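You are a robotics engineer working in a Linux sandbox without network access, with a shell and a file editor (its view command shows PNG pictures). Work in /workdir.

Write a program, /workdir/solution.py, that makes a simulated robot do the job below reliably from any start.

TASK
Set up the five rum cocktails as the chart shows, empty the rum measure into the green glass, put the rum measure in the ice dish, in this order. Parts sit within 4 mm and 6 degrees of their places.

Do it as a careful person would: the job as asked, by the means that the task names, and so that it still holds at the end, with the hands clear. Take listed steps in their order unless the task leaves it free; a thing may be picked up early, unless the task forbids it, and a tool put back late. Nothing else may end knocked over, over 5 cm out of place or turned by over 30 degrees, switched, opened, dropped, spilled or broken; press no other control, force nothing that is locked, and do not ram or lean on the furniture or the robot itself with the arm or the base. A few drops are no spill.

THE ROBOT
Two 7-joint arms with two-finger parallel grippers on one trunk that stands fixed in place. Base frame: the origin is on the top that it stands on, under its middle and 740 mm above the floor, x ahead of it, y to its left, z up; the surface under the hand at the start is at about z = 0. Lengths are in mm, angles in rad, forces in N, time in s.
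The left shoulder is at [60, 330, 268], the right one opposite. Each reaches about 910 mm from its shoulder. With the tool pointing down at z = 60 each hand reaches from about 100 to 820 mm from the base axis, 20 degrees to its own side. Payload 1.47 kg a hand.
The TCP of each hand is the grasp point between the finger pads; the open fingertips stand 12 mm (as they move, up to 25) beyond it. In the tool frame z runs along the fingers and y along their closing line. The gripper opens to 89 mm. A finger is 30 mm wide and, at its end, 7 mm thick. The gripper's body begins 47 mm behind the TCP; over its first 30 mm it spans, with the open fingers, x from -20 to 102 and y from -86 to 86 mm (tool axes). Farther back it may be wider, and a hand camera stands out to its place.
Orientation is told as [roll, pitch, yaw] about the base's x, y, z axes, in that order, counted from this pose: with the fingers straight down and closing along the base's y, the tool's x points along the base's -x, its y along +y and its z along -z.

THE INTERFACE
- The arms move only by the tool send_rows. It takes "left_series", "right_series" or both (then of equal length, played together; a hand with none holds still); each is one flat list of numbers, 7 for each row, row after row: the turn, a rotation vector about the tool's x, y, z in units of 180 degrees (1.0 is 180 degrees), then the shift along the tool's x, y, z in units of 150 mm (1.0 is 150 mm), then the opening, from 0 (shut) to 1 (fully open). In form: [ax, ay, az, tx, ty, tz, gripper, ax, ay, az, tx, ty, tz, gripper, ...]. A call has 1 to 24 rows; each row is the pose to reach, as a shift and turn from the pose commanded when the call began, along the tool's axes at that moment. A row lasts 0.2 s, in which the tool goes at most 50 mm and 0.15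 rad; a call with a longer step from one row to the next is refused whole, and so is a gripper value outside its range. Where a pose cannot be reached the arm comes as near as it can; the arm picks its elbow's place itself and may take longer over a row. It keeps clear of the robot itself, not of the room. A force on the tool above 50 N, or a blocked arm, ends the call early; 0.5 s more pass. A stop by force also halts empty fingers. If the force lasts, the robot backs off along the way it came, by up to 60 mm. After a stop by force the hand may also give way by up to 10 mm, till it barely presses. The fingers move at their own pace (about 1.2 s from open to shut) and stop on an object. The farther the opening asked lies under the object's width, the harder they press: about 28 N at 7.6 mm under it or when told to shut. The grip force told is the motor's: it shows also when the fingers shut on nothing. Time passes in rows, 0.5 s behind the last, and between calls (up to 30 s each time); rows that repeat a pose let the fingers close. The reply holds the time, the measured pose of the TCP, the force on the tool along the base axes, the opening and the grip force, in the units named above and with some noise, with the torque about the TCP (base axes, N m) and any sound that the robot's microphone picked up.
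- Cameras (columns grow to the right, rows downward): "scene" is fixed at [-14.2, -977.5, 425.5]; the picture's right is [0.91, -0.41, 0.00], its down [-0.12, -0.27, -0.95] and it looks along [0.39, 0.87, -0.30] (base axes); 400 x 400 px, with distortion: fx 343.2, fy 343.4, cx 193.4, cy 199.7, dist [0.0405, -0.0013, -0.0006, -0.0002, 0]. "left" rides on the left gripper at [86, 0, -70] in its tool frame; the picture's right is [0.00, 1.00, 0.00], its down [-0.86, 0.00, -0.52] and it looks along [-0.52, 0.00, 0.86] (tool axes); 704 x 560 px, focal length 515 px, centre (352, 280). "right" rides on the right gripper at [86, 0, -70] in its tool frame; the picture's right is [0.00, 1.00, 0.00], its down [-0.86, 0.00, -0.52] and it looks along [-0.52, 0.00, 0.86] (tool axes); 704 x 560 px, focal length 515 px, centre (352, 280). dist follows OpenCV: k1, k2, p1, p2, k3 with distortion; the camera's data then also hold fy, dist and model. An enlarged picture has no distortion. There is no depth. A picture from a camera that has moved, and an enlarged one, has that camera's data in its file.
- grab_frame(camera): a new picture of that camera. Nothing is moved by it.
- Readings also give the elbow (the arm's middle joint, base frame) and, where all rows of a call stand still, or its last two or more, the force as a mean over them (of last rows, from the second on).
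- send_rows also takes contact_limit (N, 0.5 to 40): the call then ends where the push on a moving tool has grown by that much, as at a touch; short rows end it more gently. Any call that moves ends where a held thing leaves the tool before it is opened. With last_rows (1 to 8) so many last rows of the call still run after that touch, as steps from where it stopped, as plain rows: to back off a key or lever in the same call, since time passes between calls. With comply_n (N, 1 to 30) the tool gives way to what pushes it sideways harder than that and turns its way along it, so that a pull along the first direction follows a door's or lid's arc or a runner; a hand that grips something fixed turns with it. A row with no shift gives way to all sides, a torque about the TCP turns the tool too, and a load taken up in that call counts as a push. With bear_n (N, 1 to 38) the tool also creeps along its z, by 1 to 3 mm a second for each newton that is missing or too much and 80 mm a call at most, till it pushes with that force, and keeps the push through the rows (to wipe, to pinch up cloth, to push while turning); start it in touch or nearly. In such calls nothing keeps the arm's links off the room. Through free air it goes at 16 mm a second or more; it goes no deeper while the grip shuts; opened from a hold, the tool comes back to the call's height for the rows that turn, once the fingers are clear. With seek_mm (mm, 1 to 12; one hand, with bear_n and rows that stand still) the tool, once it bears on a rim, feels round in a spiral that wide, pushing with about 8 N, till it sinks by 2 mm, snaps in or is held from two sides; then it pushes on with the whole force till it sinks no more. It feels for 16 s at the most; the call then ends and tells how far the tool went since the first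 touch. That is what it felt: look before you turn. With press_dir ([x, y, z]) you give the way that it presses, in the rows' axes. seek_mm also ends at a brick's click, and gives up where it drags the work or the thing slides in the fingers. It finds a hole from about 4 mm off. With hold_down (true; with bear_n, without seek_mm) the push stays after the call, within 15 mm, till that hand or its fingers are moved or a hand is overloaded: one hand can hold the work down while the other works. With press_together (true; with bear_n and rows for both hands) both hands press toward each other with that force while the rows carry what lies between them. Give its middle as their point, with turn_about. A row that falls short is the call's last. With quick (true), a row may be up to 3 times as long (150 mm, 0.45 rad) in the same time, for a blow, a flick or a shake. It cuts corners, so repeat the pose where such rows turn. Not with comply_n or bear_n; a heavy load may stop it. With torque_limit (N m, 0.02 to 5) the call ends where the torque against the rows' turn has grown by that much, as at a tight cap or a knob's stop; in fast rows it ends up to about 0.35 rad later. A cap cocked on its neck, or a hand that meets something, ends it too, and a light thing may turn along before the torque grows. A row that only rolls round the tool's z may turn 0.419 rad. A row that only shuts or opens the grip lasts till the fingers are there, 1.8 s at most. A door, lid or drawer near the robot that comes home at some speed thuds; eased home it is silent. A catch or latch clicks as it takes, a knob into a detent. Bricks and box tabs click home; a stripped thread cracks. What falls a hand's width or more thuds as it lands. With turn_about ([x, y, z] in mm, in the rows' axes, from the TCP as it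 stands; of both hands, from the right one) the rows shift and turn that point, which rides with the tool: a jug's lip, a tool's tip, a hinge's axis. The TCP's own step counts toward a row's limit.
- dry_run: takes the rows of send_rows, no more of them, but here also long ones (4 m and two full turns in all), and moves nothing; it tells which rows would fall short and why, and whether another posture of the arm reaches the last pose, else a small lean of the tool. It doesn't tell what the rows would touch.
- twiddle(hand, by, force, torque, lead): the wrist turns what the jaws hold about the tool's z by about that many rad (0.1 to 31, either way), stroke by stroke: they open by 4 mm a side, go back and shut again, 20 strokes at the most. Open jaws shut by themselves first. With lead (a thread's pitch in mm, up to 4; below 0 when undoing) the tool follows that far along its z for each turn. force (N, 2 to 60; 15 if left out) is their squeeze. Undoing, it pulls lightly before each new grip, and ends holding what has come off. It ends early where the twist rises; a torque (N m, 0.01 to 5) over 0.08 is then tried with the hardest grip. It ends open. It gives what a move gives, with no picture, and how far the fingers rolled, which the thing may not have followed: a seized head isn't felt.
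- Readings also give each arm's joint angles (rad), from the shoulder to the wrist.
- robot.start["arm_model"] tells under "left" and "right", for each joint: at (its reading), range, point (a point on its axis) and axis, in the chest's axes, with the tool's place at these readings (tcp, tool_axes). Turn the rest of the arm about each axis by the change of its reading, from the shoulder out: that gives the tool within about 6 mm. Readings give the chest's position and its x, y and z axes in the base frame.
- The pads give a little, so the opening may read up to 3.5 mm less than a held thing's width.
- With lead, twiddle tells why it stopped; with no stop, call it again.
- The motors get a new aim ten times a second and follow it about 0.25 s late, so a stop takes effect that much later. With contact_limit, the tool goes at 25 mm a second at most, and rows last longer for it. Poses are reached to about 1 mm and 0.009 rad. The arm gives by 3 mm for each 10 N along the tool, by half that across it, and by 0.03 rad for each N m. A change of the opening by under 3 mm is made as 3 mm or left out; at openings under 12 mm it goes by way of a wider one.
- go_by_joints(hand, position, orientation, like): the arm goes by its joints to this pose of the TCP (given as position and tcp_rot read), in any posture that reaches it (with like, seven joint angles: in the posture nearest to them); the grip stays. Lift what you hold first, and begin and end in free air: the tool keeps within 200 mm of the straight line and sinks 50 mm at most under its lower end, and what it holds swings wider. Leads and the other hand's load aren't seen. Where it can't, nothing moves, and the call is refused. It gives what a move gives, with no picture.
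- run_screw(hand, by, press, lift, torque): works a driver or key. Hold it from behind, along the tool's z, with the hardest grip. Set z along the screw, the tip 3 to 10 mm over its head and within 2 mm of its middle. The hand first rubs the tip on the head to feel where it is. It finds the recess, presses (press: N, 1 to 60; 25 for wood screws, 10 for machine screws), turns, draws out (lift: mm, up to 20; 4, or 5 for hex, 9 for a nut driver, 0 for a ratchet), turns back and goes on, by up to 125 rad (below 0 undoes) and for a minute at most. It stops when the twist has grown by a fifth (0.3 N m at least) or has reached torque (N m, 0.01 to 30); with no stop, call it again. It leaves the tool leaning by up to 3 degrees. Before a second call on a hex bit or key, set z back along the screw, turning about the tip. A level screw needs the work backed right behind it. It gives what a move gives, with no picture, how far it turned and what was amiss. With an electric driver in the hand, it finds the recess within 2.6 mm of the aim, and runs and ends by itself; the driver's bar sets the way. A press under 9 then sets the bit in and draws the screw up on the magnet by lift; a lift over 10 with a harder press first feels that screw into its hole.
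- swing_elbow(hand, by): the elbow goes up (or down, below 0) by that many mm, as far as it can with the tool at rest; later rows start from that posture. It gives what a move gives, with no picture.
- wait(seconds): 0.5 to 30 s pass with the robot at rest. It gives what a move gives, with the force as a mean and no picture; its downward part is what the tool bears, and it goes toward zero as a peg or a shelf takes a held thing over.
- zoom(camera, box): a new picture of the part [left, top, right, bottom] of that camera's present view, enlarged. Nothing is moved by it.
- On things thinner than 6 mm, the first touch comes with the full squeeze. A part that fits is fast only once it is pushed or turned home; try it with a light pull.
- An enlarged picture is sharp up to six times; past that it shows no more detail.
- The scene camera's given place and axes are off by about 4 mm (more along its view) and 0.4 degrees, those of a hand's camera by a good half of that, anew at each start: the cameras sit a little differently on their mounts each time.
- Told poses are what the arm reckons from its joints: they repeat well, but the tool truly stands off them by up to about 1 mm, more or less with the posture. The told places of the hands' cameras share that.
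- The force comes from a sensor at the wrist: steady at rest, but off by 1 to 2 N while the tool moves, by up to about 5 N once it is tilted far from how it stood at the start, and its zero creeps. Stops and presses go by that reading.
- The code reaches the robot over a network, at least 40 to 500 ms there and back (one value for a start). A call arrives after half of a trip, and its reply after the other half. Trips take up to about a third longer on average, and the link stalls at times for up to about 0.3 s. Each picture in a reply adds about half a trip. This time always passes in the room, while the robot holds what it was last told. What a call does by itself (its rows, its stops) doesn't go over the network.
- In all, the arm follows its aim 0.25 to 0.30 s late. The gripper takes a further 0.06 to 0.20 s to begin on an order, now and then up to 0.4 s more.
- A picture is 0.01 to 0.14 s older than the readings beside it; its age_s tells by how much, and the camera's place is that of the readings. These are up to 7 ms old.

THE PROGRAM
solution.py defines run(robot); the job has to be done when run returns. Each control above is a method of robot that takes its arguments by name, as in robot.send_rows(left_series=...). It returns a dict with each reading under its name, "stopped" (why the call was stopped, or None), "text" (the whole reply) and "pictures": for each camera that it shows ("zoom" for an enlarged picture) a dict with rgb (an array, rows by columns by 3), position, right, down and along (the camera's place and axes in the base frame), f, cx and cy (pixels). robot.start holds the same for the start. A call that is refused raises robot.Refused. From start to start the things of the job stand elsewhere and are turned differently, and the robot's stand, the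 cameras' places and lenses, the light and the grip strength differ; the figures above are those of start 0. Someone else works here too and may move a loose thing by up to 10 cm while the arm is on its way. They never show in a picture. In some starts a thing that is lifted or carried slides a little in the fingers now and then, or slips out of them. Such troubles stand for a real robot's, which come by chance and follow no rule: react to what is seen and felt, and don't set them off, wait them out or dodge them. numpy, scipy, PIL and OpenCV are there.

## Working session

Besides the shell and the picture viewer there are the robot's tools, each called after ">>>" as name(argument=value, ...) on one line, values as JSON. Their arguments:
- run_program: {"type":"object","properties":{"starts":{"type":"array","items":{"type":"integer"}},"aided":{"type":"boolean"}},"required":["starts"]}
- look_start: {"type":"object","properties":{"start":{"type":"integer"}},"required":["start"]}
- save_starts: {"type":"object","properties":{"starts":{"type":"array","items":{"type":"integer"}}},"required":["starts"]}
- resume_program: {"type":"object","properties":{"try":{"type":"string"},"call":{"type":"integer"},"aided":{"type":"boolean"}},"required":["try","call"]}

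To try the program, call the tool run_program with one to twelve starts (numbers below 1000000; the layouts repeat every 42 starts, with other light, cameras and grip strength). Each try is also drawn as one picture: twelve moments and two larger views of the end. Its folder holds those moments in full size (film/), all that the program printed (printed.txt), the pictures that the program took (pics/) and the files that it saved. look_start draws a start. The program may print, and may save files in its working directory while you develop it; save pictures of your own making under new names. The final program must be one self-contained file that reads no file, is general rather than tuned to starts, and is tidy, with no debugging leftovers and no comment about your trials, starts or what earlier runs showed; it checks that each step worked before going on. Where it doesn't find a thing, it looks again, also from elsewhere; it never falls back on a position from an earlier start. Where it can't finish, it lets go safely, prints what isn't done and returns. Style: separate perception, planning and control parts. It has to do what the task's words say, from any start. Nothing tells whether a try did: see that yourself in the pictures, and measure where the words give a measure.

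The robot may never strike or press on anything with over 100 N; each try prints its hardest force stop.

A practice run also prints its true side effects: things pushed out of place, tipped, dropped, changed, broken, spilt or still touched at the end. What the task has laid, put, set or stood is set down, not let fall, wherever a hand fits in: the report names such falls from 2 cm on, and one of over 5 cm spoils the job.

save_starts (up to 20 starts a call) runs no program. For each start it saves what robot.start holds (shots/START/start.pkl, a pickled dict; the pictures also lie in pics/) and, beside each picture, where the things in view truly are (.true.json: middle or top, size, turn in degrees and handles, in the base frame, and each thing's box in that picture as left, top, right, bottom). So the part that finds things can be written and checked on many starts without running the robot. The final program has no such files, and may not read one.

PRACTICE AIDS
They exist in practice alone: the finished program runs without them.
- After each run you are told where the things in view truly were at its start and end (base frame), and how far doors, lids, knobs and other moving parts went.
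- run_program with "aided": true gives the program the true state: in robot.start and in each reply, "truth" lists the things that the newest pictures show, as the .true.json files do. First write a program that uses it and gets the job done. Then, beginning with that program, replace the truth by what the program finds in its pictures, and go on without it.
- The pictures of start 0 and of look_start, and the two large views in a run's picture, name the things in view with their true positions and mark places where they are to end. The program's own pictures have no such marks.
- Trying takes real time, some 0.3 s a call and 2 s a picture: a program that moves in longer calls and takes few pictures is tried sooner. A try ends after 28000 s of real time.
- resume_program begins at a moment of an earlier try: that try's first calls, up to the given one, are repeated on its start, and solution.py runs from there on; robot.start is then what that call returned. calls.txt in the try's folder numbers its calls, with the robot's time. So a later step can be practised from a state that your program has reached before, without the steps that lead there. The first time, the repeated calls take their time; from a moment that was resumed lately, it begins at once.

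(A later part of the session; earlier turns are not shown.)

```bash
cd /workdir && cat src/5_job.py
```

```text
# ======================================================================================
# The job
# ======================================================================================

SURVEYS = (  # the spots of the left half over which the camera is held, and its height there
    ([(330, 70), (280, 270), (340, 470), (290, 660)], 520),
    ([(240, 100), (400, 200), (220, 420), (400, 560), (260, 700)], 440),
)
TRIES = 6


class Bartender:
    def __init__(self, robot):
        self.hands = [Hand(robot, "left"), Hand(robot, "right")]
        self.mishaps = Trouble, robot.Refused
        self.world = World()
        self.grasp = None  # of what is being carried
        self.poured = self.spilt = False
        self.vain_searches = 0

    def make_ready(self, hand):
        """Get the other arm out of the way, and this one over the counter."""
        room = Room(self.world)
        for other in self.hands:
            if other is not hand:
                other.park(room)
        hand.get_ready(room)

    # ---- looking

    def look_at(self, point, distance, tilt=CAMERA_SLANT, headings=ANY_HEADING):
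        """A view of a point by the hand on its side, else by the other; none if neither can.
        For a close view, the hand that is already over the counter comes first."""
        room, close = Room(self.world), distance < 300
        for hand in sorted(self.hands, key=lambda h: (close and h.parked, -h.outward * point[1])):
            ways = ways_to_look(hand.arm, room, point, distance, tilt, headings)
            if ways:
                self.make_ready(hand)
                hand.opening = FULL_OPENING
                if hand.travel(ways, room):
                    return [hand.look()]
        return []

    def look_around(self, near):
        """Yield sets of views with the area that they cover: first about a place, if one is
        given, then of the whole counter."""
        if near is not None:
            spot = at_height(near, 0)
            views = self.look_at(spot, 430)
            yield views, (spot, 140.0)
            yield views + self.look_at(spot, 400, 0.2) + self.look_at(spot, 400, 0.9), (spot, 230.0)
        for spots, height in SURVEYS:
            views = []
            for side, (x, y) in product((1, -1), spots):
                spot = np.array([x, side * y, 0.0])
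                views += self.look_at(spot, height, headings=[side * np.pi / 2])
            yield views, COUNTER

    def find(self, *names):
        """Make sure that it is known where the things of these names are."""
        world = self.world
        missing = world.lacks(names)
        if not missing:
            return
        if self.vain_searches >= 3:
            raise Trouble(f"the search for the {missing[0]} is given up")
        was = world.last_seen.get(missing[0]) or world.get(HOLDERS.get(missing[0]))
        for views, area in self.look_around(was and was.foot):
            if views:
                complete(world, views, area)
            print("found", "; ".join(f"{t.name} {t.foot[0]:.0f} {t.foot[1]:.0f} {np.degrees(t.yaw):.0f}" for t in world.things if not t.served))  #dev
            if len(views) > 1:
                for name in world.lacks(names):
                    self.look_closer(find_fallen(world, views, area, name))
            if not world.lacks(names):
                return
        self.vain_searches += 1
        raise Trouble(f"there is no sign of the {' or the '.join(world.lacks(names))}")

    def look_closer(self, guesses):
        """Add to the world the first of the guesses that a close view bears out."""
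        for guess in guesses:
            views = self.look_at(at_height(guess.middle, max(guess.outline[3], 60)), 245)
            if any(self.correct(view, guess) for view in views):
                self.world.add(guess)
                return

    def correct(self, view, thing):
        """Correct a thing's place by a close view. Returns whether the view shows it there."""
        if thing.kind == "board":
            for served in self.world.load_of(thing):
                view.hide(served.placed(body_of(served)))
        found = in_sight(view, thing) and locate(view, thing)
        if found:
            self.world.move(thing, found)
        return bool(found)

    def confirm(self, view, thing):
        """Like `correct`, but a thing that should show and does not has gone missing."""
        seen = self.correct(view, thing)
        if not seen and in_sight(view, thing) and not dazzled(view, thing):
            self.world.forget(thing)
            raise Trouble(f"the {thing.name} is not where it was")
        print("  out of sight", thing.name) if not seen else 0  #dev
        return seen

    def confirm_colour(self, view, glass):
        """Glare may have let two glasses be taken for each other from afar."""
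        votes = colour_votes(view, glass)
        shown = self.world.get(f"{COLOURS[votes.argmax()]} glass")
        if votes.max() > 10 and shown is not glass and not (shown.served or glass.served):
            glass.colour, shown.colour = shown.colour, glass.colour
            raise Trouble(f"that is the {glass.name}")

    def check(self, hand, thing):
        """Make sure that a thing stands where it was let go, looking from elsewhere if need be."""
        if not self.correct(hand.look(), thing):
            middle = at_height(thing.middle, thing.outline[3])
            views = (view for tilt in (0.3, 0.0, 0.6) for view in self.look_at(middle, 260, tilt))
            if not any(self.correct(view, thing) for view in views):
                self.world.forget(thing)
                raise Trouble(f"the {thing.name} is not where it was let go")

    # ---- taking, carrying and setting down

    def arrange(self, things, stages):
        """The best plan that the robot agrees to, with its hand made ready."""
        hands = {hand.arm: hand for hand in self.hands}
        plans = plans_for(hands, self.world, things, stages)
        for plan in sorted(plans, key=lambda plan: 0.1 * hands[plan.arm].parked - plan.merit)[:10]:
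            hand, room = hands[plan.arm], Room(self.world, [plan.thing])
            self.make_ready(hand)
            if all(hand.find_route(ways, room)[0] for ways in plan.ways[::-1]):
                print("plan", hand.side, plan.tilt, round(plan.merit, 2))  #dev
                return Grasp(hand, plan)
        raise Trouble(f"neither hand can do it with the {things[0].name} where it is")

    def go_on(self, grasp, **speed):
        """Go to where the next stage begins, and return its poses."""
        poses = grasp.hand.travel(grasp.ways.pop(0), Room(self.world, [grasp.thing]), **speed)
        if not poses:
            raise Trouble(f"the {grasp.hand.side} hand finds no way")
        return poses

    def grip(self, things, stages=()):
        """Grip one of the things in a way that suits the stages that are to follow."""
        grasp = self.arrange(things, stages)
        hand, thing, opening = grasp.hand, grasp.thing, grasp.hold.opening
        hand.set_opening(opening)
        self.go_on(grasp)
        for decisive in (self.world.holder(thing) or thing, thing):
            view = hand.look()
            self.confirm(view, decisive)
            if decisive is not thing:
                self.correct(view, thing)
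            if thing.shape == "glass":
                self.confirm_colour(view, thing)
            hand.follow([hovering(grasp.pose_on(thing), opening, thing.outline[3])])
        if not grasp.close():
            self.world.forget(thing)
            raise Trouble(f"the fingers do not get hold of the {thing.name}")
        self.grasp = grasp
        return grasp

    def take(self, things, stages, **speed):
        grasp = self.grip(things, stages)
        grasp.hand.shift(18 * UP, step=6)
        grasp.hand.rise(**speed)
        return grasp

    def bring(self, grasp, target, spot):
        """Carry the held thing to a spot over a target, looking at the target on the way down.
        `spot` is a function, as the target's place gets corrected."""
        self.go_on(grasp)
        grasp.inspect()
        seen = self.confirm(grasp.look(), target)
        grasp.move_to(spot())
        (self.correct if seen else self.confirm)(grasp.look(), target)

    def let_go(self, grasp, foot, opening, lift):
        """Open the fingers and draw them up and off the thing, which is now at `foot`."""
        grasp.hand.set_opening(opening)
        grasp.thing.foot, self.grasp = foot, None
        grasp.hand.shift(lift * UP, step=12)

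    def put_back(self, grasp):
        """Set the held thing down on a resting place, or where it is if none is in reach."""
        hand, thing, support = grasp.hand, grasp.thing, 0.0
        room = Room(self.world, [thing])
        hand.rise(**GENTLY)
        grasp.inspect()
        for goal in resting_places(self.world, thing, grasp.tilt, hand.place):
            ways = ways_onto(hand.arm, room, grasp.hold, grasp.tilt, goal)
            if hand.travel(ways, room, **GENTLY):
                hand.follow([grasp.pose_on(goal).shifted(30 * UP)], contact_limit=5)
                hand.settle(grasp.foot, goal.foot + 25 * UP, (0.5, 0.5, 2))
                thing.yaw, thing.lean, support = goal.yaw, goal.lean, goal.foot[2]
                break
        hand.lower(hand.in_base(grasp.foot)[2] + 20, 2, 3)
        self.let_go(grasp, at_height(hand.in_base(grasp.foot), support), grasp.hold.opening, 50)

    def stand_up(self, vessel):
        """Stand up a vessel that has fallen over; it may first have to be laid in the open."""
        for _ in range(3):
            if vessel.lean:
                grasp = self.take([vessel], [], **GENTLY)
                self.put_back(grasp)
                self.check(grasp.hand, vessel)
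        if vessel.lean:
            raise Trouble(f"the {vessel.name} is still on its side")

    def recover(self):
        """After a mishap, get the hands empty and up."""
        grasp = self.grasp
        if grasp and grasp.hand.holds(grasp.hold.width):
            self.put_back(grasp)
        elif grasp:
            thing, foot, self.grasp = grasp.thing, grasp.hand.in_base(grasp.foot), None
            thing.foot, thing.lean = at_height(foot, self.world.floor_at(foot, VESSEL_SIZE)), 0.0
            self.world.forget(thing)
            grasp.hand.rest(1.5)
            grasp.hand.look()  #dev
        for hand in self.hands:
            hand.rise()

    # ---- the steps

    def place_glass(self, colour):
        """Returns the glass, standing in its well."""
        world = self.world
        self.find(*STANDING)
        glass = world.get(f"{colour} glass")
        self.stand_up(glass)
        if not glass.served and level_distance(glass.foot, world.well(colour)) > 3.5:
            grasp = self.take([glass], [lambda *how: ways_to(*how, world.well(colour), 0)])
            self.bring(grasp, world.get("board"), lambda: world.well(colour) + 20 * UP)
            groping = Groping(box(*[np.linspace(-5, 5, 21)] * 2, (0,)), 1.4, 1.2)
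            grasp.insert(world.well(colour), BOARD_TOP - WELL_FLOOR, groping, (0.4, 0.4, 1.5), 3.0)
            self.let_go(grasp, world.well(colour), 70, 55)
            self.check(grasp.hand, glass)
            if level_distance(glass.foot, world.well(colour)) > 3.5:
                raise Trouble(f"the {glass.name} is not in its well")
        glass.served = True
        return glass

    def lower_ice_into(self, glass, yaw):
        """Let a block go as deep in the glass as the fingers reach. Returns the block."""
        if not self.world.loose("ice"):
            raise Trouble("there is no ice left")
        grasp = self.take(self.world.loose("ice"), [lambda arm, room, hold, tilt: ways_to(
            arm, Room(self.world, [glass]), hold, tilt, ice_release(glass, tilt), yaw)])
        hand, block = grasp.hand, grasp.thing
        self.bring(grasp, glass, lambda: glass.foot + (GLASS_HEIGHT + 10) * UP)
        hand.settle(grasp.foot, glass.foot + (GLASS_HEIGHT + 7) * UP, (0.8, 0.8, 1.0))
        release = ice_release(glass, grasp.tilt)
        if hand.lower(grasp.height_over(release), 2, 3):
            print("  touched", hand.in_base(grasp.foot) - release)  #dev
            hand.shift(1.0 * UP)
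        if grasp.height_over(release) > 9 or not hand.holds(ICE_SIDE):
            raise Trouble("the ice does not go into the glass")
        self.let_go(grasp, glass.foot + GLASS_FLOOR * UP, 35, 45)
        block.yaw, block.served = yaw, True
        self.check(hand, block)
        return block

    def add_ice(self, colour, turn):
        """If the block has turned as it fell, its glass is turned to make up for that."""
        glass = self.place_glass(colour)
        self.find("ice")
        yaw = self.world.get("board").yaw + turn
        block = self.world.served_with(glass, "ice") or self.lower_ice_into(glass, yaw)
        for _ in range(2):
            for view in self.look_at(glass.foot + GLASS_HEIGHT * UP, 210):
                if self.correct(view, block):
                    block.yaw = ice_yaw(view, block)
            error = wrap(yaw - block.yaw, np.pi / 2)
            if abs(error) < np.radians(3):
                break
            print("  TURN", np.degrees(error))  #dev
            grasp = self.grip([glass])
            grasp.turn(error)
            block.yaw = yaw
            self.let_go(grasp, glass.foot, 70, 75)

    def garnish(self, colour, kind):
        world, glass = self.world, self.place_glass(colour)
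        self.find(kind)
        yaw, slit = world.get("board").yaw + FRUIT_BEARING, FRUIT_SIZES[kind][2]
        grasp = self.take(world.loose(kind), [lambda arm, room, hold, tilt: ways_to(
            arm, Room(world, [glass]), hold, tilt, fruit_seat(glass, kind, yaw), yaw)])
        self.bring(grasp, glass, lambda: fruit_seat(glass, kind, yaw) + (slit + 9) * UP)
        seat, fruit = fruit_seat(glass, kind, yaw), grasp.thing
        groping = Groping(np.outer(np.linspace(-5, 5, 101), bearing(yaw)), 1.0, 0.45)
        grasp.insert(seat, slit, groping, (0.3, 0.8, 1.0), 1.5)
        self.let_go(grasp, seat, grasp.hold.opening, 28)
        fruit.yaw, fruit.served = yaw, True
        self.check(grasp.hand, fruit)

    def pour(self, grasp, glass):
        hand, poses, was = grasp.hand, self.go_on(grasp, **GENTLY), glass.foot
        self.confirm(grasp.look(), glass)
        poses = [pose.shifted(glass.foot - was) for pose in poses[1:]]
        if not hand.can_follow(poses):
            raise Trouble(f"the {hand.side} hand cannot tip the measure there")
        hand.follow(poses[:1], **GENTLY)
        has_rum(v := hand.look(), held_fit(v, "measure", grasp.foot, grasp.axes))  #dev
        for seconds in (3, 6):
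            hand.follow(poses[1:], step=6, turn=0.04)
            hand.rest(seconds)
            hand.follow(poses[-2::-1], step=15, turn=0.1)
            if not has_rum(*grasp.inspect()):
                return
        raise Trouble("there is still rum in the measure")

    def set_in_dish(self, grasp, spot):
        grasp.insert(spot, 16, Groping(np.zeros((1, 3)), 1.0, 1.0), (0.5, 0.5, 2), 2.5)
        self.let_go(grasp, spot, grasp.hold.opening, 50)
        self.check(grasp.hand, grasp.thing)

    def add_rum(self):
        """Empty the measure into the green glass and set it in the middle of the dish."""
        world, glass = self.world, self.place_glass("green")
        dish, measure = world.get("dish"), world.get("measure")

        def floor():
            return dish.point(0, 0, DISH_FLOOR)

        if measure.lean and not self.poured:
            self.poured = self.spilt = True
        self.stand_up(measure)
        if not self.poured or level_distance(measure.foot, floor()) > 10:
            stages = [] if self.poured else [lambda *how: ways_to_pour(*how, glass)]
            stages.append(lambda *how: ways_to(*how, floor(), 0))
            grasp = self.take([measure], stages, **GENTLY)
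            if not self.poured:
                self.pour(grasp, glass)
                self.poured = True
            self.bring(grasp, dish, lambda: floor() + 26 * UP)
            self.set_in_dish(grasp, floor())
        for good_enough in (2.0, 2.5, 3.0):
            for view in self.look_at(floor() + MEASURE_HEIGHT * UP, 240):
                self.correct(view, measure)
                self.correct(view, dish)
            error = floor() - measure.foot
            print("  off middle", error)  #dev
            if np.linalg.norm(error) < good_enough:
                return
            self.set_in_dish(self.grip([measure]), measure.foot + error)
        raise Trouble("the measure is not in the middle of the dish")

    def stand_clear(self):
        for hand in self.hands:
            hand.park(Room(self.world))

    def attempt(self, step, *arguments):
        """Do a step, beginning it anew after a mishap. Returns whether it got done."""
        for _ in range(TRIES):
            try:
                self.recover()
                step(*arguments)
                return True
            except self.mishaps as trouble:
                print(f"Trouble: {trouble}.")
        return False

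    def serve(self):
        """Do the rounds in order. A step that fails gets a second chance at its round's end,
        when what was in its way may be gone."""
        rounds = [
            [(f"put the {colour} glass on the board", self.place_glass, colour)
             for colour in COLOURS],
            [(f"put ice into the {colour} glass", self.add_ice, colour, turn)
             for colour, _, turn in CHART if turn is not None],
            [(f"put the {kind} on the {colour} glass", self.garnish, colour, kind)
             for colour, kind, _ in CHART],
            [("pour the rum and put the measure into the dish", self.add_rum)],
        ]
        for steps in rounds:
            for _ in range(2):
                steps[:] = [step for step in steps if not self.attempt(*step[1:])]
            if steps:
                break
        self.attempt(self.stand_clear)
        undone = [step[0] for steps in rounds for step in steps]
        undone += ["get the rum into the green glass: it was spilt"] * self.spilt
        print("Not done: " + "; ".join(undone) if undone else "All done.")


def run(robot):
    Bartender(robot).serve()
```

```bash
cd /workdir && cat src/3_planning.py
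```

```text
# ======================================================================================
# Planning
# ======================================================================================

CARRY_HEIGHT = 190.0  # of the TCP; what hangs from the hand then clears every garnish
ANY_HEADING = tuple(np.radians(np.arange(0, 360, 15)))
RIGHTING_TILTS = (1.1, 0.95, 1.25, 0.8, 1.4, -0.8, -0.65)  # these can stand a lying vessel up
POUR_PATH = (  # the tip in degrees, and how far the lip is inside and above the glass's rim
    (22, 11, 42), (32, 12, 30), (45, 13, 20),
    (60, 14, 16), (75, 15, 14), (90, 17, 14), (105, 20, 14),
)


class Arm:
    """The kinematics of one arm, for judging poses before the robot is asked about them."""

    def __init__(self, model, chest):
        self.rest = np.array(model["at"])
        self.low, self.high = np.array(model["range"]).T
        self.low[[3, 5]] = 0.72, 0.3  # the elbow is not to stretch, nor the wrist to flip over
        self.points = np.array(model["point"]) + chest
        self.axes = np.array(model["axis"])
        self.tcp = np.array(model["tcp"]) + chest
        self.tool = np.array(model["tool_axes"]).T
        self.shoulder = self.points[0]
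        self.swing_sense, self.roll_sense = np.sign(self.axes[[0, 6], 2])

    def azimuth(self, place):
        return np.arctan2(place[1] - self.shoulder[1], place[0] - self.shoulder[0])

    def twist(self, pose):
        """The heading against the arm's own direction: 0 in the middle of the wrist's range."""
        return wrap(pose.heading - self.azimuth(pose.place) - np.pi)

    def forward(self, joints):
        """Joint points, joint axes, TCP and tool axes for many postures at once."""
        turn, shift = np.tile(np.eye(3), (len(joints), 1, 1)), np.zeros((len(joints), 3))
        points, axes = [], []
        for point, axis, angles in zip(self.points, self.axes, (joints - self.rest).T):
            points.append(turn @ point + shift)
            axes.append(turn @ axis)
            turn = turn @ Rotation.from_rotvec(angles[:, None] * axis).as_matrix()
            shift = points[-1] - turn @ point
        return np.stack(points, 1), np.stack(axes, 1), turn @ self.tcp + shift, turn @ self.tool

    def postures(self, poses):
        """Elbow-up postures for the poses, and how much room (rad) each leaves to the limits."""
        places, tools = np.array([p.place for p in poses]), np.array([p.axes for p in poses])
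        joints = np.tile([0.0, -0.2, 0.0, 1.9, 0.0, 1.4, 0.0], (len(poses), 1))
        joints[:, 0] = [self.swing_sense * self.azimuth(place) for place in places]
        joints[:, 6] = [self.roll_sense * self.twist(pose) for pose in poses]
        for step in range(36):
            points, axes, tcp, tool = self.forward(joints)
            turn = Rotation.from_matrix(tools @ tool.transpose(0, 2, 1)).as_rotvec()
            error = np.hstack([(places - tcp) / 300, turn])[..., None]
            jacobian = np.concatenate([np.cross(axes, tcp[:, None] - points) / 300, axes], 2)
            inverse = jacobian @ np.linalg.inv(
                jacobian.transpose(0, 2, 1) @ jacobian + 1e-3 * np.eye(6))
            pull = (joints * [0, 0, -0.4, 0, -0.1, 0, 0])[..., None] * (step < 28)
            change = (inverse @ (error - jacobian.transpose(0, 2, 1) @ pull) + pull)[..., 0]
            joints += change / np.maximum(1, np.abs(change).max(1, keepdims=True) / 0.3)
        slack = np.minimum(joints - self.low, self.high - joints).min(1)
        return joints, np.where(np.abs(error).max((1, 2)) < 0.01, slack, -1.0)

    def elbow_height(self, pose):
        return self.forward(self.postures([pose])[0])[0][0, 3, 2]

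    def link_spheres(self, joints):
        """Spheres (x, y, z, radius) along the forearm and the wrist."""
        points = self.forward(joints)[0]
        elbow, wrist, flange = points[:, 3], points[:, 5], points[:, 6]
        middles = [wrist + (elbow - wrist) * share for share in (0, 0.2, 0.4, 0.7)]
        middles = np.stack(middles + [(wrist + flange) / 2], 1)
        return np.concatenate([middles, np.full(middles.shape[:2] + (1,), 55.0)], 2)


def hand_spheres(opening):
    """Spheres (x, y, z, radius) in the tool's axes that fill the hand at this opening."""
    tip, half = tip_reach(opening), opening / 2
    spheres = [(90, 0, -81, 19), (58, 0, -106, 9), (0, 0, -180, 42), (0, 0, -225, 48)]
    for side in (-1, 1):
        spheres += [(x, side * (half + 3.5), tip - 3.5, 3.5) for x in (-12, 0, 12)]
        spheres += [(x, side * (half + 6.5), tip - back, 6.5)
                    for x in (-9, 9) for back in (16, 27, 38)]
        spheres += [(0, side * (half + 12), tip - 48, 11), (0, side * (half + 26), tip - 60, 9),
                    (0, side * (half * 0.8 + 43), tip - 76, 10)]
        spheres += [(0, side * 27, -70, 27), (0, side * 20, -102, 33), (0, side * 14, -132, 37)]
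    return np.array(spheres, float)


def spheres_at(poses, spheres):
    middles = np.array([spheres[:, :3] @ pose.axes.T + pose.place for pose in poses])
    return np.concatenate([middles, np.broadcast_to(spheres[:, 3:], (*middles.shape[:2], 1))], 2)


def block_gap(blocks, spheres):
    """The least distance to upright blocks for each set of spheres (sets, spheres, 4).

    A block is x, y, yaw, half length, half width, corner radius and the height of its top.
    """
    x, y, yaw, half_x, half_y, corner, top = np.reshape(blocks, (-1, 7)).T
    dx, dy, z = spheres[..., :1] - x, spheres[..., 1:2] - y, spheres[..., 2:3]
    out_x = np.abs(dx * np.cos(yaw) + dy * np.sin(yaw)) - half_x
    out_y = np.abs(dy * np.cos(yaw) - dx * np.sin(yaw)) - half_y
    aside = np.hypot(np.maximum(out_x, 0), np.maximum(out_y, 0)) - corner
    gaps = np.where((aside > 0) & (z > top), np.hypot(aside, z - top), np.maximum(aside, z - top))
    return (gaps - spheres[..., 3:]).min((1, 2), initial=1000.0)


def trunk_gap(arm, spheres, own_radius):
    """The gap to the middle post and the arms' columns, with the margins that the robot keeps."""
    x, y, _ = arm.shoulder
    return block_gap([(x, y, 0, 0, 0, own_radius, 330), (x, -y, 0, 0, 0, 97, 350),
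                      (0, 0, 0, 0, 0, 60, 110), (-20, 0, 0, 0, 0, own_radius - 35, 800)], spheres)


class Room:
    """What must not be touched: the things on the counter, the counter and the charts."""

    def __init__(self, world, without=()):
        self.blocks = [(*thing.middle[:2], thing.yaw, *thing.outline) for thing in world.things
                       if thing not in without]
        # The charts lean back from behind everything that stands on the counter.
        self.chart_foot = max([CHART_FOOT] + [
            thing.middle[0] + (18 + 25 * abs(np.cos(thing.yaw)) if thing.lean else 35)
            for thing in world.things])

    def gap(self, spheres):
        x, z, radius = spheres[..., 0], spheres[..., 2], spheres[..., 3]
        chart = (self.chart_foot - x) * np.cos(CHART_LEAN) + z * np.sin(CHART_LEAN)
        fixed = np.minimum(np.maximum(chart, z - CHART_HEIGHT), z + 10) - radius
        return np.minimum(block_gap(self.blocks, spheres), fixed.min(1))


@dataclass
class Way:
    """One way to do a stage of a step: the poses that it passes, and how good it is."""

    poses: list
    merit: float = 0.0


def rank(arm, room, candidates, opening, load=None):
    """The candidates (lists of poses of one length) that are in reach and clear, best first."""
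    poses = [pose for candidate in candidates for pose in candidate]
    if not poses:
        return []
    joints, slack = arm.postures(poses)
    hand, links = spheres_at(poses, hand_spheres(opening)), arm.link_spheres(joints)
    gap = np.minimum(room.gap(hand), room.gap(links) / 2)
    if load is not None:
        gap = np.minimum(gap, room.gap(spheres_at(poses, load)))
    trunk = np.minimum(trunk_gap(arm, hand, 85), trunk_gap(arm, links, 45))
    twist = np.abs([arm.twist(pose) for pose in poses])
    bend = np.abs(joints[:, [2, 4]]).sum(1)
    gap, slack, trunk = (np.reshape(v, (len(candidates), -1)).min(1) for v in (gap, slack, trunk))
    twist, bend = (np.reshape(v, (len(candidates), -1)).max(1) for v in (twist, bend))
    merit = (np.minimum(gap / 10, 1) + np.minimum(slack, 0.5) + np.minimum(trunk / 25, 1)
             - 0.05 * twist - 0.1 * bend)
    good = (gap >= 2) & (slack > -0.03) & (trunk > -15) & (twist < 3.0)
    return sorted((Way(candidates[k], merit[k]) for k in np.flatnonzero(good)),
                  key=lambda way: -way.merit)


@dataclass(frozen=True)
class Hold:
    """How a kind of thing is held."""

    width: float  # of the thing between the fingers
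    opening: float  # on the way to it
    squeezes: tuple  # the openings to ask for, the gentlest first
    height: float  # of the grip over the thing's foot
    depth: float  # how far beyond the TCP the grip is
    turns: tuple  # the headings that suit the thing, against its own yaw
    tilts: tuple  # the tilts that may be used while the thing is upright, the best first
    lead: float = 0.0  # how far the grip moves to the fingers' lower corner for each rad of tilt
    cost: float = 0.0  # what speaks against it

    def foot(self, tilt):
        """Where the thing's foot is in the tool's axes."""
        return [-self.lead * tilt, 0, self.depth] - aimed(0, tilt).axes[2] * self.height


def holds_for(shape):
    leans = (0.0, 0.25, -0.25, 0.45, -0.45, 0.65, -0.65)
    if shape in FRUIT_SIZES:  # barely squeezed: fruit is soft
        return [Hold(FRUIT_THICKNESS, 18.0, (6.3, 6.15, 6.0), FRUIT_SIZES[shape][1] - 14,
                     tip_reach(FRUIT_THICKNESS), (0, np.pi), leans)]
    if shape == "ice":  # by its top edge: the fingers do not fit into a glass with it
        return [Hold(ICE_SIDE, 46.0, (26.0,), ICE_SIDE - 7, tip_reach(ICE_SIDE), ANY_HEADING[::6],
                     leans, 12.0)]
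    if shape == "glass":
        return [Hold(57.0, 76.0, (50.0,), 62.0, 0.0, ANY_HEADING, (0.0, 0.3, 0.6, -0.3, 0.85))]
    if shape == "measure":  # the hand leans against the way that the measure will be tipped
        return [Hold(42.0, 66.0, (36.0,), 40.0, 0.0, ANY_HEADING, (0.95, 1.1, 0.8, -0.65, -0.8))]
    # A lying vessel may be hemmed in: then it is taken near an end, or with the fingertips.
    length, radius, foot_radius = VESSELS[shape.removeprefix("lying ")]
    aslant, holds = (*RIGHTING_TILTS, 1.55, -1.55, -1.75, 1.75, -1.3, -1.95), []
    for cost, (shallow, share) in enumerate(product((False, True), (0.6, 0.3, 0.8))):
        width = 2 * (foot_radius + share * (radius - foot_radius))
        depth = tip_reach(width) - (4.0 if shallow else width / 2 - 11.0)
        holds.append(Hold(width, width + 14, (width - 8,), share * length, depth, ANY_HEADING,
                          aslant, cost=0.3 * cost))
    return holds


def over_lying(thing, tilt):
    """The aim of a hand on a lying vessel that has this tilt once the vessel is upright."""
    return aimed(thing.yaw + np.pi * (tilt > 0), tilt - np.sign(tilt) * thing.lean)


def from_above(pose):
    """The poses on the way straight down to a pose."""
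    return [pose.raised_to(max(CARRY_HEIGHT, pose.place[2] + 35)), pose.shifted(35 * UP), pose]


def ways_to(arm, room, hold, tilt, foot, yaw):
    """The ways down to where a thing held so has its foot here and is turned by yaw."""
    poses = [aimed(yaw + turn, tilt).bringing(hold.foot(tilt), foot) for turn in hold.turns]
    return rank(arm, room, [from_above(pose) for pose in poses], hold.opening)


def ways_onto(arm, room, hold, tilt, thing):
    """The ways down to a thing, be it standing or lying."""
    if not thing.lean:
        return ways_to(arm, room, hold, tilt, thing.foot, thing.yaw)
    pose = over_lying(thing, tilt).bringing(hold.foot(tilt), thing.foot)
    return rank(arm, room, [from_above(pose)], hold.opening)


def ways_to_look(arm, room, point, distance, tilt, headings):
    """The ways to hold the camera so that it has a point in the middle of its picture."""
    ahead = CAMERA_PLACE + distance * np.array([-np.sin(CAMERA_SLANT), 0, np.cos(CAMERA_SLANT)])
    poses = [aimed(heading, tilt).bringing(ahead, point) for heading in headings]
    return rank(arm, room, [[pose] for pose in poses if pose.place[2] > CARRY_HEIGHT], FULL_OPENING)


def hovering(pose, opening, top):
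    """The pose straight over another one at which all of the hand is just clear of a height."""
    spheres = spheres_at([pose], hand_spheres(opening))[0]
    return pose.shifted((top + 12 - (spheres[:, 2] - spheres[:, 3]).min()) * UP)


def ice_release(glass, tilt):
    """Where the foot of a held ice block is when the fingers are just over the glass's rim."""
    hold = holds_for("ice")[0]
    corner = (FINGER_WIDTH / 2 - hold.lead * abs(tilt)) * np.sin(abs(tilt))
    return glass.foot + (GLASS_HEIGHT + 1.5 + corner - hold.height) * UP


def fruit_seat(glass, kind, yaw):
    """Where the foot of a piece of fruit is when its slit sits on the glass's rim."""
    return glass.foot + SLIT_RADIUS * bearing(yaw) + (GLASS_HEIGHT - FRUIT_SIZES[kind][2]) * UP


class Groping:
    """Where to aim next while a thing keeps landing on the edge of its seat. The seat lies at
    one of the offsets, likely within `spread`, and takes the thing from up to `play` away."""

    def __init__(self, offsets, spread, play):
        self.offsets = offsets
        self.chances = np.exp(-0.5 * (np.linalg.norm(offsets, axis=1) / spread) ** 2)
        self.takes = np.exp(-(np.linalg.norm(offsets[:, None] - offsets, axis=2) / play) ** 4)

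    def aim(self):
        return self.offsets[np.argmax(self.takes @ self.chances)]

    def missed(self, landing):
        nearest = np.argmin(np.linalg.norm(self.offsets - landing, axis=1))
        self.chances *= 1 - 0.8 * self.takes[nearest]


def pouring(foot, level, onward, glass):
    """Poses that tip the held measure toward `onward` over a glass, its lip coming down as it tips.

    `foot` is the measure's, in the tool's axes; in the pose `level` it stands upright.
    """
    lip = foot + level.axes.T @ (MEASURE_RADIUS * onward + MEASURE_HEIGHT * UP)
    poses = []
    for tip, inside, above in POUR_PATH:
        turn = Rotation.from_rotvec(np.radians(tip) * np.cross(UP, onward)).as_matrix()
        spot = glass.foot + (inside - RIM_RADIUS) * onward + (GLASS_HEIGHT + above) * UP
        poses.append(Pose.of(spot, turn @ level.axes).bringing(lip, spot))
    return [poses[0].raised_to(max(CARRY_HEIGHT, poses[0].place[2]))] + poses


def ways_to_pour(arm, room, hold, tilt, glass):
    """The hand swings over from the tilt that it has. Tipping a little askew, it passes
    beside the upright, which helps near a column."""
    foot, level = hold.foot(tilt), aimed(0, tilt).axes
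    load = [(*(foot + level.T @ [*(radius - 5) * bearing(angle)[:2], z]), 5)
            for radius, z in ((MEASURE_FOOT_RADIUS, 4), (19, 28), (MEASURE_RADIUS, 52))
            for angle in ANY_HEADING[::3]]
    spheres = np.vstack([hand_spheres(hold.width), load])
    ways = []
    for skew in (0, 0.3, -0.3, 0.55, -0.55):
        candidates = []
        for heading in ANY_HEADING:
            onward = -np.sign(tilt) * bearing(heading + skew)
            poses = pouring(foot, aimed(heading, tilt), onward, glass)
            lift = max(8 - room.gap(spheres_at(poses, spheres)).min(), 0)
            if lift < 16:
                candidates.append([pose.shifted(lift * UP) for pose in poses])
        for way in rank(arm, room, candidates, hold.width, np.array(load)):
            ways.append(Way(way.poses, way.merit - 0.5 * abs(skew)))
    return sorted(ways, key=lambda way: -way.merit)


@dataclass
class Plan:
    """Which thing to take, with which arm and how, and the ways for each stage from the pick on."""

    arm: Arm
    thing: Thing
    hold: Hold
    tilt: float
    ways: list

    @property
    def merit(self):
        detour = self.thing.lean != 0 and self.tilt not in RIGHTING_TILTS
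        cost = abs(abs(self.tilt) - self.hold.tilts[0]) + self.hold.cost + detour
        return min(stage[0].merit for stage in self.ways) - cost


def plans_for(arms, world, things, stages):
    """The plans for taking one of the things that leave all the later stages in reach too.
    A stage maps an arm, a room, a hold and a tilt to ways."""
    holds, plans = holds_for(things[0].shape), []
    for hold, tilt, thing, arm in product(holds, holds[0].tilts, things, arms):
        room = Room(world, [thing])
        ways = [ways_onto(arm, room, hold, tilt, thing)]
        for stage in stages:
            ways.append(ways[-1] and stage(arm, room, hold, tilt))
        if all(ways):
            plans.append(Plan(arm, thing, hold, tilt, ways))
    return plans


def resting_places(world, thing, tilt, near):
    """How a held thing may be set down: as it stood, else on one of the nearest free spots. A
    lying vessel is stood up; if the hold does not allow that, it is laid with room for another."""
    others = [other for other in world.things if other is not thing]
    room = 55 if not thing.lean else 75
    spots = box(np.arange(250, 460, 25), np.arange(-600, 610, 25), (0,))
    spots = sorted((spot for spot in spots if all(other.gap_to(spot) > room for other in others)),
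                   key=lambda spot: level_distance(spot, near) + 3 * abs(spot[0] - 350))
    standing = [replace(thing, foot=spot, lean=0.0) for spot in spots[:24:3]]
    if not thing.lean:
        return [thing, *standing]
    if min(RIGHTING_TILTS) - 0.1 < tilt < max(RIGHTING_TILTS) + 0.1:
        return standing
    lying = [replace(spot, yaw=yaw).fallen_over()
             for spot in standing[:4] for yaw in np.radians([180, 135, 225, 90, 270])]
    return [replace(laid, foot=laid.foot + at_height(laid.foot - laid.middle, 0)) for laid in lying]


def sweep(arm, start, goal, start_twist=None, count=12):
    """Poses between two poses that keep the wrist in its range and the hand off its own column."""
    start_twist = arm.twist(start) if start_twist is None else start_twist
    keep_off = min(290.0, *(level_distance(end.place, arm.shoulder) for end in (start, goal)))
    poses = []
    for share in np.arange(1, count + 1) / count:
        place = start.place + share * (goal.place - start.place)
        short = keep_off - level_distance(place, arm.shoulder)
        place = place + max(short, 0) * bearing(arm.azimuth(place))
        twist = start_twist + share * (arm.twist(goal) - start_twist)
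        lean = (start.angles + share * (goal.angles - start.angles))[1:]
        poses.append(Pose(place, arm.azimuth(place) + np.pi + twist, *lean))
    return poses


def routes(arm, room, start, start_twist, goal, opening):
    """Yield the routes from one pose to another that are clear and in reach, each with what
    speaks against it: the direct one, then some that turn the hand in the open."""
    def margins(poses):
        hand = spheres_at(poses, hand_spheres(opening))
        gap = np.minimum(room.gap(hand), trunk_gap(arm, hand, 85) + 15)
        return gap.min(), arm.postures(poses)[1].min()

    def turning_at(place):
        facing = arm.azimuth(place) + np.pi
        first = replace(start, place=place, heading=facing + np.clip(start_twist, -3, 3))
        second = replace(first, heading=facing + arm.twist(goal))
        return (sweep(arm, start, first, start_twist, 6) + sweep(arm, first, second, count=8)
                + sweep(arm, second, goal, count=6))

    end_gap, end_slack = margins([start, goal])
    enough = min(15.0, end_gap - 1)
    height = max(start.place[2], goal.place[2])
    for rise, share in [(0, None), *product((0, 130, 260), (0.5, 0.0, 1.0))]:
        if share is None:
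            route, cost = sweep(arm, start, goal, start_twist), 0.0
        else:
            y = start.place[1] + share * (goal.place[1] - start.place[1])
            route, cost = turning_at(np.array([370.0, y, height + rise])), 0.2 + rise / 600
        gap, slack = margins(route)
        if gap >= min(enough, 0) and slack > min(end_slack, 0) - 0.1:
            yield route, cost + max(enough - gap, 0) / 10


def approaches(arm, room, start, start_twist, ways, opening):
    """Pairs of one of the best ways and a route to its first pose, the best first."""
    found = []
    for way in ways[:10]:
        options = routes(arm, room, start, start_twist, way.poses[0], opening)
        for route, cost in islice(options, 3):
            found.append((cost - way.merit, way, route))
    return [(way, route) for _, way, route in sorted(found, key=lambda entry: entry[0])]
```

```bash
cd /workdir && cat src/4_control.py src/9_dev.py
```

```text
# ======================================================================================
# Control
# ======================================================================================

ROWS_PER_CALL = 24
TOUCHED = "as much as was asked"  # in the reply to a call that ended at its contact limit
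PARKED_JOINTS = (0.43, -1.13, -0.92, 1.96, -0.88, 1.92, 0.87)  # elbow back and out of the way
GENTLY = dict(step=18.0, turn=0.09)


class Hand:
    """One arm with its gripper and camera. It tracks the pose that it last commanded."""

    def __init__(self, robot, side):
        self.robot, self.side = robot, side
        self.arm = Arm(robot.start["arm_model"][side], np.array(robot.start["chest position"]))
        self.outward = np.sign(self.arm.shoulder[1])
        self.opening = FULL_OPENING
        self.parked = False
        self.accept(robot.start)
        picture = robot.start["pictures"][side]
        self.told_camera = self.camera = Camera.as_told(picture, self.place, self.axes)
        self.finger_pictures = [picture["rgb"]]

    # ---- readings

    def accept(self, reading):
        """Take the measured pose for the commanded one."""
        self.reading = reading
        self.aim_place, self.aim_axes = self.place, self.axes

    def read(self, name):
        return np.array(self.reading[f"{self.side}_{name}"], float)

    @property
    def place(self):
        return self.read("position")

    @property
    def axes(self):
        return Rotation.from_euler("xyz", self.read("tcp_rot")).as_matrix() @ TOOL_DOWN

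    @property
    def pose(self):
        """The commanded pose."""
        return Pose.of(self.aim_place, self.aim_axes)

    @property
    def twist(self):
        """Arm.twist of the present pose, on the side of the range where the wrist really is."""
        roll = self.arm.roll_sense * self.read("joint angles")[6]
        return roll + wrap(self.arm.twist(self.pose) - roll)

    def in_tool(self, point):
        return self.axes.T @ (point - self.place)

    def in_base(self, tool_point):
        return self.place + self.axes @ tool_point

    def rest(self, seconds=0.5):
        self.reading = self.robot.wait(seconds=seconds)

    def look(self):
        """Take a picture. The first few that show the fingers wide open calibrate the camera."""
        rgb = self.robot.grab_frame(camera=self.side)["pictures"][self.side]["rgb"]
        if self.read("width") > FULL_OPENING - 0.5 and len(self.finger_pictures) < 6:
            self.finger_pictures.append(rgb)
            self.camera = calibrated(self.told_camera, self.finger_pictures) or self.camera
        view = View(rgb, self.camera, self.place, self.axes)
        view.hide_fingers(float(self.read("width")))
        return view

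    # ---- moves

    def series(self, poses):
        """The rows for the poses. Their turns run on smoothly past half a turn."""
        rows, last = [], np.zeros(3)
        for pose in poses:
            turn = Rotation.from_matrix(self.aim_axes.T @ pose.axes).as_rotvec() / np.pi
            other = turn - 2 * turn / max(np.linalg.norm(turn), 1e-9)
            last = min((turn, other), key=lambda vector: np.linalg.norm(vector - last))
            shift = self.aim_axes.T @ (pose.place - self.aim_place) / 150
            rows += [*last, *shift, self.opening / FULL_OPENING]
        return {f"{self.side}_series": [float(value) for value in rows]}

    def can_follow(self, route, then=()):
        """Ask the robot whether a route, thinned out to fit a call, and more poses are in reach."""
        stride = -(-len(route) // (ROWS_PER_CALL - len(then)))
        try:
            reply = self.robot.dry_run(**self.series([*route[::-stride][::-1], *then]))
        except self.robot.Refused:
            return False
        return "fall short" not in reply["text"]

    def send(self, poses, **options):
        """Send one call. Returns whether it was ended by the touch that was asked for."""
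        start, goal = self.aim_place, poses[-1]
        self.parked = False
        self.reading = self.robot.send_rows(**self.series(poses), **options)
        why = self.reading["stopped"]
        if not why and np.linalg.norm(self.place - goal.place) < 10:
            self.aim_place, self.aim_axes = goal.place, goal.axes
            return False
        if why and TOUCHED in why:
            line = (goal.place - start) / max(np.linalg.norm(goal.place - start), 1e-6)
            self.aim_place = start + line * (line @ (self.place - start))
            if not np.allclose(goal.axes, self.aim_axes, atol=0.01):
                self.aim_axes = self.axes
            return True
        self.accept(self.reading)
        raise Trouble(why or f"the {self.side} arm fell short")

    def follow(self, poses, step=40.0, turn=0.13, **options):
        """Pass through the poses, easing in and out, by at most `step` mm and `turn` rad a row."""
        path = np.array([[*pose.place, *pose.angles] for pose in [self.pose, *poses]])
        path[:, 3] = np.unwrap(path[:, 3])
        legs = np.diff(path, axis=0)
        effort = np.max([np.linalg.norm(legs[:, :3], axis=1) / step,
                         np.abs(legs[:, 3:]) @ [1, 0.5, 0.5] / turn,
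                         np.linalg.norm(legs[:, 3:], axis=1) / turn], 0)
        clock = np.concatenate([[0], np.cumsum(effort + 1e-9)])
        calls = int(clock[-1] // (ROWS_PER_CALL - 4)) + 1
        span = clock[-1] / calls
        pace = np.array([0.4, *np.ones(int(np.ceil(max(span - 0.8, 0)))), 0.4, 0])
        for call in range(calls):
            moments = span * (call + np.cumsum(pace) / pace.sum())
            rows = np.stack([np.interp(moments, clock, column) for column in path.T], 1)
            if self.send([Pose(row[:3], *row[3:]) for row in rows], **options):
                return True
        return False

    def shift(self, by, **options):
        return self.follow([self.pose.shifted(by)], **options)

    def rise(self, height=CARRY_HEIGHT, **options):
        if self.aim_place[2] < height - 1:
            self.follow([self.pose.raised_to(height)], **options)

    def lower(self, by, limit, step=4.0):
        """Go down until the push grows by `limit`. Returns whether something was touched."""
        return self.shift(-by * UP, step=step, contact_limit=limit)

    def settle(self, tool_point, target, within):
        """Correct the arm's small following error until a point of the tool is at the target.

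        The joints ignore very small steps, so each correction is made with a little hop.
        `within` holds the tolerances along the heading, across it and in height.
        """
        frame = np.array([bearing(self.pose.heading), bearing(self.pose.heading + np.pi / 2), UP])
        for attempt in range(8):
            error = target - self.in_base(tool_point)
            if np.all(np.abs(frame @ error) < np.multiply(within, 1 + 0.1 * attempt)):
                break
            goal = self.pose.shifted(error * (1.0 if np.linalg.norm(error) > 1.2 else 0.7))
            self.send([goal.shifted(3 * UP), goal, goal, goal])

    def set_opening(self, opening):
        self.opening = opening
        self.send([self.pose])

    def holds(self, width):
        return self.read("finger_force") > 1.0 and abs(self.read("width") - width) < 4.0

    # ---- getting about

    def find_route(self, ways, room):
        """The best of the ways that the robot agrees to, and the route to it."""
        options = approaches(self.arm, room, self.pose, self.twist, ways, self.opening)
        for way, route in options[:16]:
            if self.can_follow(route, way.poses[1:] + [way.poses[-1].shifted(-6 * UP)]):
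                return way, route
        return None, None

    def lift_elbow(self):
        """The plans count on a high elbow, but the arm lets it sag as the hand turns."""
        height = self.read("elbow")[2]
        sag = self.arm.elbow_height(self.pose) - height
        if sag > 40 and height < 480:
            self.reading = self.robot.swing_elbow(hand=self.side, by=float(sag))
            print("  ELBOW", round(height), round(sag), round(self.read("elbow")[2]))  #dev

    def travel(self, ways, room, **speed):
        """Go to the first pose of one of the ways. Returns that way's poses, or None."""
        self.rise(**speed)
        self.lift_elbow()
        way, route = self.find_route(ways, room)
        if way:
            self.follow(route, **speed)
            self.lift_elbow()
        return way and way.poses

    def go_by_joints(self, pose, like):
        """Go to a pose with the tool straight down, in a posture like this one."""
        try:
            self.accept(self.robot.go_by_joints(
                hand=self.side, position=[float(value) for value in pose.place],
                orientation=[0.0, 0.0, float(wrap(pose.heading))], like=[float(v) for v in like]))
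        except self.robot.Refused:
            return False
        return not self.reading["stopped"]

    def swing(self, pose, like, room):
        """Swing the empty hand by the joints; that is done high up and away from the charts."""
        self.rise()
        x, y, z = self.aim_place
        if z > 300 and x < 420 and self.go_by_joints(pose, like):
            return True
        for place in np.array([(np.clip(x, 330, 400), y, 330), (370, self.outward * 200, 330),
                               (350, self.outward * 450, 360)]):
            heading = self.arm.azimuth(place) + np.pi + np.clip(self.twist, -2.6, 2.6)
            if self.travel([Way([Pose(place, heading)])], room) and self.go_by_joints(pose, like):
                return True
        return False

    def park(self, room):
        if not self.parked:
            spot = Pose(np.array([160.0, self.outward * 700, 340.0]), -self.outward * 1.8)
            self.parked = self.swing(spot, PARKED_JOINTS, room)
            print("park refused") if not self.parked else 0  #dev

    def get_ready(self, room):
        """Come over the counter, with the elbow up."""
        if self.parked or abs(self.read("joint angles")[2]) > 0.9:
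            place = np.array([350.0, self.outward * 130, 320.0])
            pose = Pose(place, self.arm.azimuth(place) + np.pi)
            self.swing(pose, self.arm.postures([pose])[0][0], room)
            self.parked = False
        self.rise()


class Grasp:
    """A thing in a hand, or about to be."""

    def __init__(self, hand, plan):
        self.hand, self.thing, self.hold, self.tilt = hand, plan.thing, plan.hold, plan.tilt
        self.foot = plan.hold.foot(plan.tilt)  # of the thing, in the tool's axes
        self.ways = list(plan.ways)  # for each stage that is to come

    @property
    def axes(self):
        """The thing's axes in the tool's."""
        return aimed(0, self.tilt).axes.T

    def pose_for(self, foot, yaw=None):
        """The pose near the present one in which the thing stands upright with its foot here."""
        heading = self.hand.pose.heading
        if yaw is not None:
            heading += wrap(yaw - heading, self.hold.turns[1])
        return aimed(heading, self.tilt).bringing(self.foot, foot)

    def pose_on(self, thing):
        """The pose near the present one that holds the thing where and as this one is."""
        if thing.lean:
            return over_lying(thing, self.tilt).bringing(self.foot, thing.foot)
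        return self.pose_for(thing.foot, thing.yaw)

    def height_over(self, point):
        return self.hand.in_base(self.foot)[2] - point[2]

    def look(self):
        """A view that leaves out the held thing."""
        view = self.hand.look()
        body = self.foot + body_of(self.thing) @ self.axes.T
        view.hide(self.hand.place + body @ self.hand.axes.T)
        return view

    def inspect(self):
        """Look at a held glass or measure, and take note if it has slid in the fingers."""
        if self.thing.kind not in FLOORS or self.tilt < -1.0:  # no view into its mouth
            return None
        view = self.hand.look()
        fit = held_fit(view, self.thing.kind, self.foot, self.axes)
        foot = self.hand.in_tool(fit.origin) * [1, 0, 1]
        tilt = Pose.of(foot, fit.axes.T @ view.tool).tilt
        print("  held", self.axes.T @ (foot - self.foot), round(np.degrees(tilt - self.tilt), 1), f"s{fit.support:.2f}")  #dev
        slid = np.linalg.norm(foot - self.foot) > 3 or abs(tilt - self.tilt) > 0.04
        if slid and fit.support > 0.35:
            self.foot, self.tilt = foot, tilt
            print("  SLID")  #dev
        return view, fit

    def move_to(self, foot):
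        """Bring the thing's foot to a spot in the air. If it touches something, it has slid."""
        if self.hand.follow([self.pose_for(foot)], contact_limit=5):
            print("  BUMP", self.hand.in_base(self.foot) - foot)  #dev
            self.hand.shift(10 * UP)
            self.inspect()

    def turn(self, by):
        """Turn the thing where it stands."""
        pose = self.hand.pose
        turned = replace(pose, heading=pose.heading + by)
        foot = pose.place + pose.axes @ self.foot
        self.hand.follow([turned.bringing(self.foot, foot)], turn=0.03)

    def close(self):
        """Go down round the thing and grip it. Returns whether it is in the fingers."""
        hand, thing, hold = self.hand, self.thing, self.hold
        if hand.lower(self.height_over(thing.foot), 4):
            return False
        hand.settle(self.foot, thing.foot, (1.0, 0.6, 0.7))
        for squeeze in hold.squeezes:
            hand.set_opening(squeeze)
            if hand.holds(hold.width):
                self.foot = hand.in_tool(thing.foot) * [1, 0, 1]
                return True
            hand.set_opening(hold.opening)
        return False

    def insert(self, seat, depth, groping, within, limit):
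        """Lower the thing by `depth` till it rests in its seat, groping for that if need be."""
        hand = self.hand
        for _ in range(20):
            self.inspect()
            over = seat + groping.aim() + (depth + 3.5) * UP
            self.move_to(over)
            hand.settle(self.foot, over, within)
            above = hand.pose
            if hand.lower(6.5, 0.7 * limit, 0.55 * limit) and self.height_over(seat) > depth - 2:
                print("  missed", at_height(over - seat, 0), hand.in_base(self.foot) - seat)  #dev
                groping.missed(hand.in_base(self.foot) - seat)
            elif hand.lower(self.height_over(seat) + 5, limit, limit):
                print("  insert", at_height(over - seat, 0), hand.in_base(self.foot) - seat, hand.read("contact_force"))  #dev
                if self.height_over(seat) < depth / 2:
                    return
            else: print("  no touch")  #dev
            hand.follow([above], step=5)
        raise Trouble(f"the {self.thing.name} does not go into its place")


# ---- development logging
import pickle as _pickle, time as _time, traceback as _tb, dataclasses as _dc, copy as _copy
_run = run
_RESUME = None
class _Log:
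    def __init__(s, robot):
        s._r=robot; s.start=robot.start; s.Refused=robot.Refused; s.log=[]; s.n=0; s.t0=_time.time(); s.spent={}
    def __getattr__(s,name):
        def call(**kw):
            t=_time.time()
            try: r=getattr(s._r,name)(**kw)
            except s.Refused as x: print('REFUSED',name,str(x)[:150]); raise
            s.n+=1
            s.spent[name]=s.spent.get(name,0)+_time.time()-t
            e={k:v for k,v in r.items() if k not in('pictures','text')}
            e['call']=name; e['kw']=kw; e['n']=s.n
            e['stack']=[(f.name,f.lineno) for f in _tb.extract_stack() if 'solution' in f.filename][2:-1]
            if name=='dry_run' or r.get('stopped'): e['text']=r['text']
            e['pics']={c:{k:v for k,v in p.items() if k!='rgb'} for c,p in r.get('pictures',{}).items()}
            s.log.append(e)
            if r.get('stopped') and 'as much as was asked' not in r['stopped']: print('STOP',r['stopped'])
            for k in r:
                if 'sound' in k or 'heard' in k or 'micro' in k: print('SOUND',k,r[k])
            if name=='dry_run' and 'short' in r['text']: print('DRY',r['text'][r['text'].find('('):][:70])
            return r
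        return call
def _freeze(b):
    return dict(things=[_dc.asdict(t) for t in b.world.things],last={k:_dc.asdict(t) for k,t in b.world.last_seen.items()},poured=b.poured,
        hands=[dict(cam=_dc.asdict(h.camera),told=_dc.asdict(h.told_camera),**{k:getattr(h,k) for k in('opening','parked','aim_place','aim_axes')}) for h in b.hands])
def _thaw(b,res):
    b.world.things=[Thing(**t) for t in res['things']]; b.world.last_seen={k:Thing(**t) for k,t in res['last'].items()}; b.poured=res['poured']
    for h,d in zip(b.hands,res['hands']):
        h.camera=Camera(**d.pop('cam')); h.told_camera=Camera(**d.pop('told')); h.finger_pictures=[0]*9; h.__dict__.update(d)
def run(robot):
    import builtins,sys
    np.set_printoptions(precision=2,suppress=True)
    L=_Log(robot); out=[]; pr=builtins.print; points=[]; res=_pickle.loads(_RESUME) if _RESUME else None; live=[not res]
    if res:
        L.start={**res['start'],**robot.start}; L.n=res['n']
        L.start['pictures']={k:dict(rgb=0,position=np.zeros(3),right=UP,down=UP,along=UP,f=1,cx=0,cy=0) for k in('left','right')}
    f=Bartender.attempt
    def g(self,step,*a):
        key=(step.__name__,a)
        if not live[0]:
            if key!=res['key']: return True
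            live[0]=True; _thaw(self,res)
        points.append(_copy.deepcopy(dict(n=L.n,key=key,**_freeze(self))))
        print('==',key[0],*a[:1])
        return f(self,step,*a)
    Bartender.attempt=g
    builtins.print=lambda *a,**k: out.append(f'[{L.n}] '+' '.join(str(x) for x in a))
    try: _run(L)
    except Exception: out.append('EXC '+' < '.join(f'{f.name}:{f.lineno}' for f in _tb.extract_tb(sys.exc_info()[2])[:1:-1])[:300]+' '+repr(sys.exc_info()[1]))
    finally:
        builtins.print=pr
        out.append(f'real {_time.time()-L.t0:.0f}s '+str({k:round(v) for k,v in L.spent.items()}))
        open('log.txt','w').write('\n'.join(out)+'\n')
        print('\n'.join(o[:200] for o in [o for o in out[:-2] if 'Trouble' in o or 'STOP' in o][:3]+out[-2:-1]))
        _pickle.dump({'start':{k:v for k,v in L.start.items() if k!='pictures'},'log':L.log,'points':points},open('log.pkl','wb'))
_DROPS = None
_ONLY = None
def _sabotage():
    rng=[None]; count={}
    go=Bartender.go_on; ins=Grasp.insert; att=Bartender.attempt
    def drop(g,route):
        h=g.hand
        w=h.opening; h.opening=min(g.hold.width+12,88); h.follow(route or [h.pose]*1); h.set_opening(h.opening); h.rest(0.5); h.rise(); h.set_opening(w)
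        print('DROP',g.thing.name,h.in_base(g.foot)); raise Trouble('practice drop')
    def due(g):
        if rng[0] is None: rng[0]=np.random.default_rng(int(abs(g.hand.robot.start['left_position'][0])*10)+_DROPS.get('seed',0))
        n=g.thing.name
        if n not in count: count[n]=rng[0].random()<_DROPS.get(g.thing.kind,0) and rng[0].choice(['way','way','way','seat'] if g.thing.kind=='glass' else ['way'])
        return count[n]
    def go_on(self,g,**k):
        if self.grasp is g and not g.thing.lean and due(g)=='way' and (g.thing.kind!='measure' or self.poured):
            count[g.thing.name]=False
            way,route=g.hand.find_route(g.ways[0],Room(self.world,[g.thing]))
            k=int(rng[0].integers(1,len(route))); g.hand.follow(route[:k]); drop(g,route[k:k+1])
        return go(self,g,**k)
    def insert(g,*a):
        if due(g)=='seat':
            count[g.thing.name]=False; g.hand.shift(np.array([*rng[0].normal(0,6,2),rng[0].uniform(0,25)])); drop(g,None)
        return ins(g,*a)
    Bartender.go_on=go_on; Grasp.insert=insert
    if _ONLY: Bartender.attempt=lambda self,step,*a: att(self,step,*a) if step.__name__ in _ONLY else True
if _DROPS: _sabotage()
_LOST = None
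if _LOST:
    _thaw0=_thaw
    def _thaw(b,res):
        _thaw0(b,res); w=b.world
        t=min((t for t in w.things if t.name==_LOST[0] and not t.served),key=lambda t:level_distance(t.foot,_LOST[2]))
        t.foot=at_height(_LOST[1],w.floor_at(at_height(_LOST[1],0),45)); w.forget(t)
        for h in b.hands: h.accept(h.robot.start); h.parked=False
```

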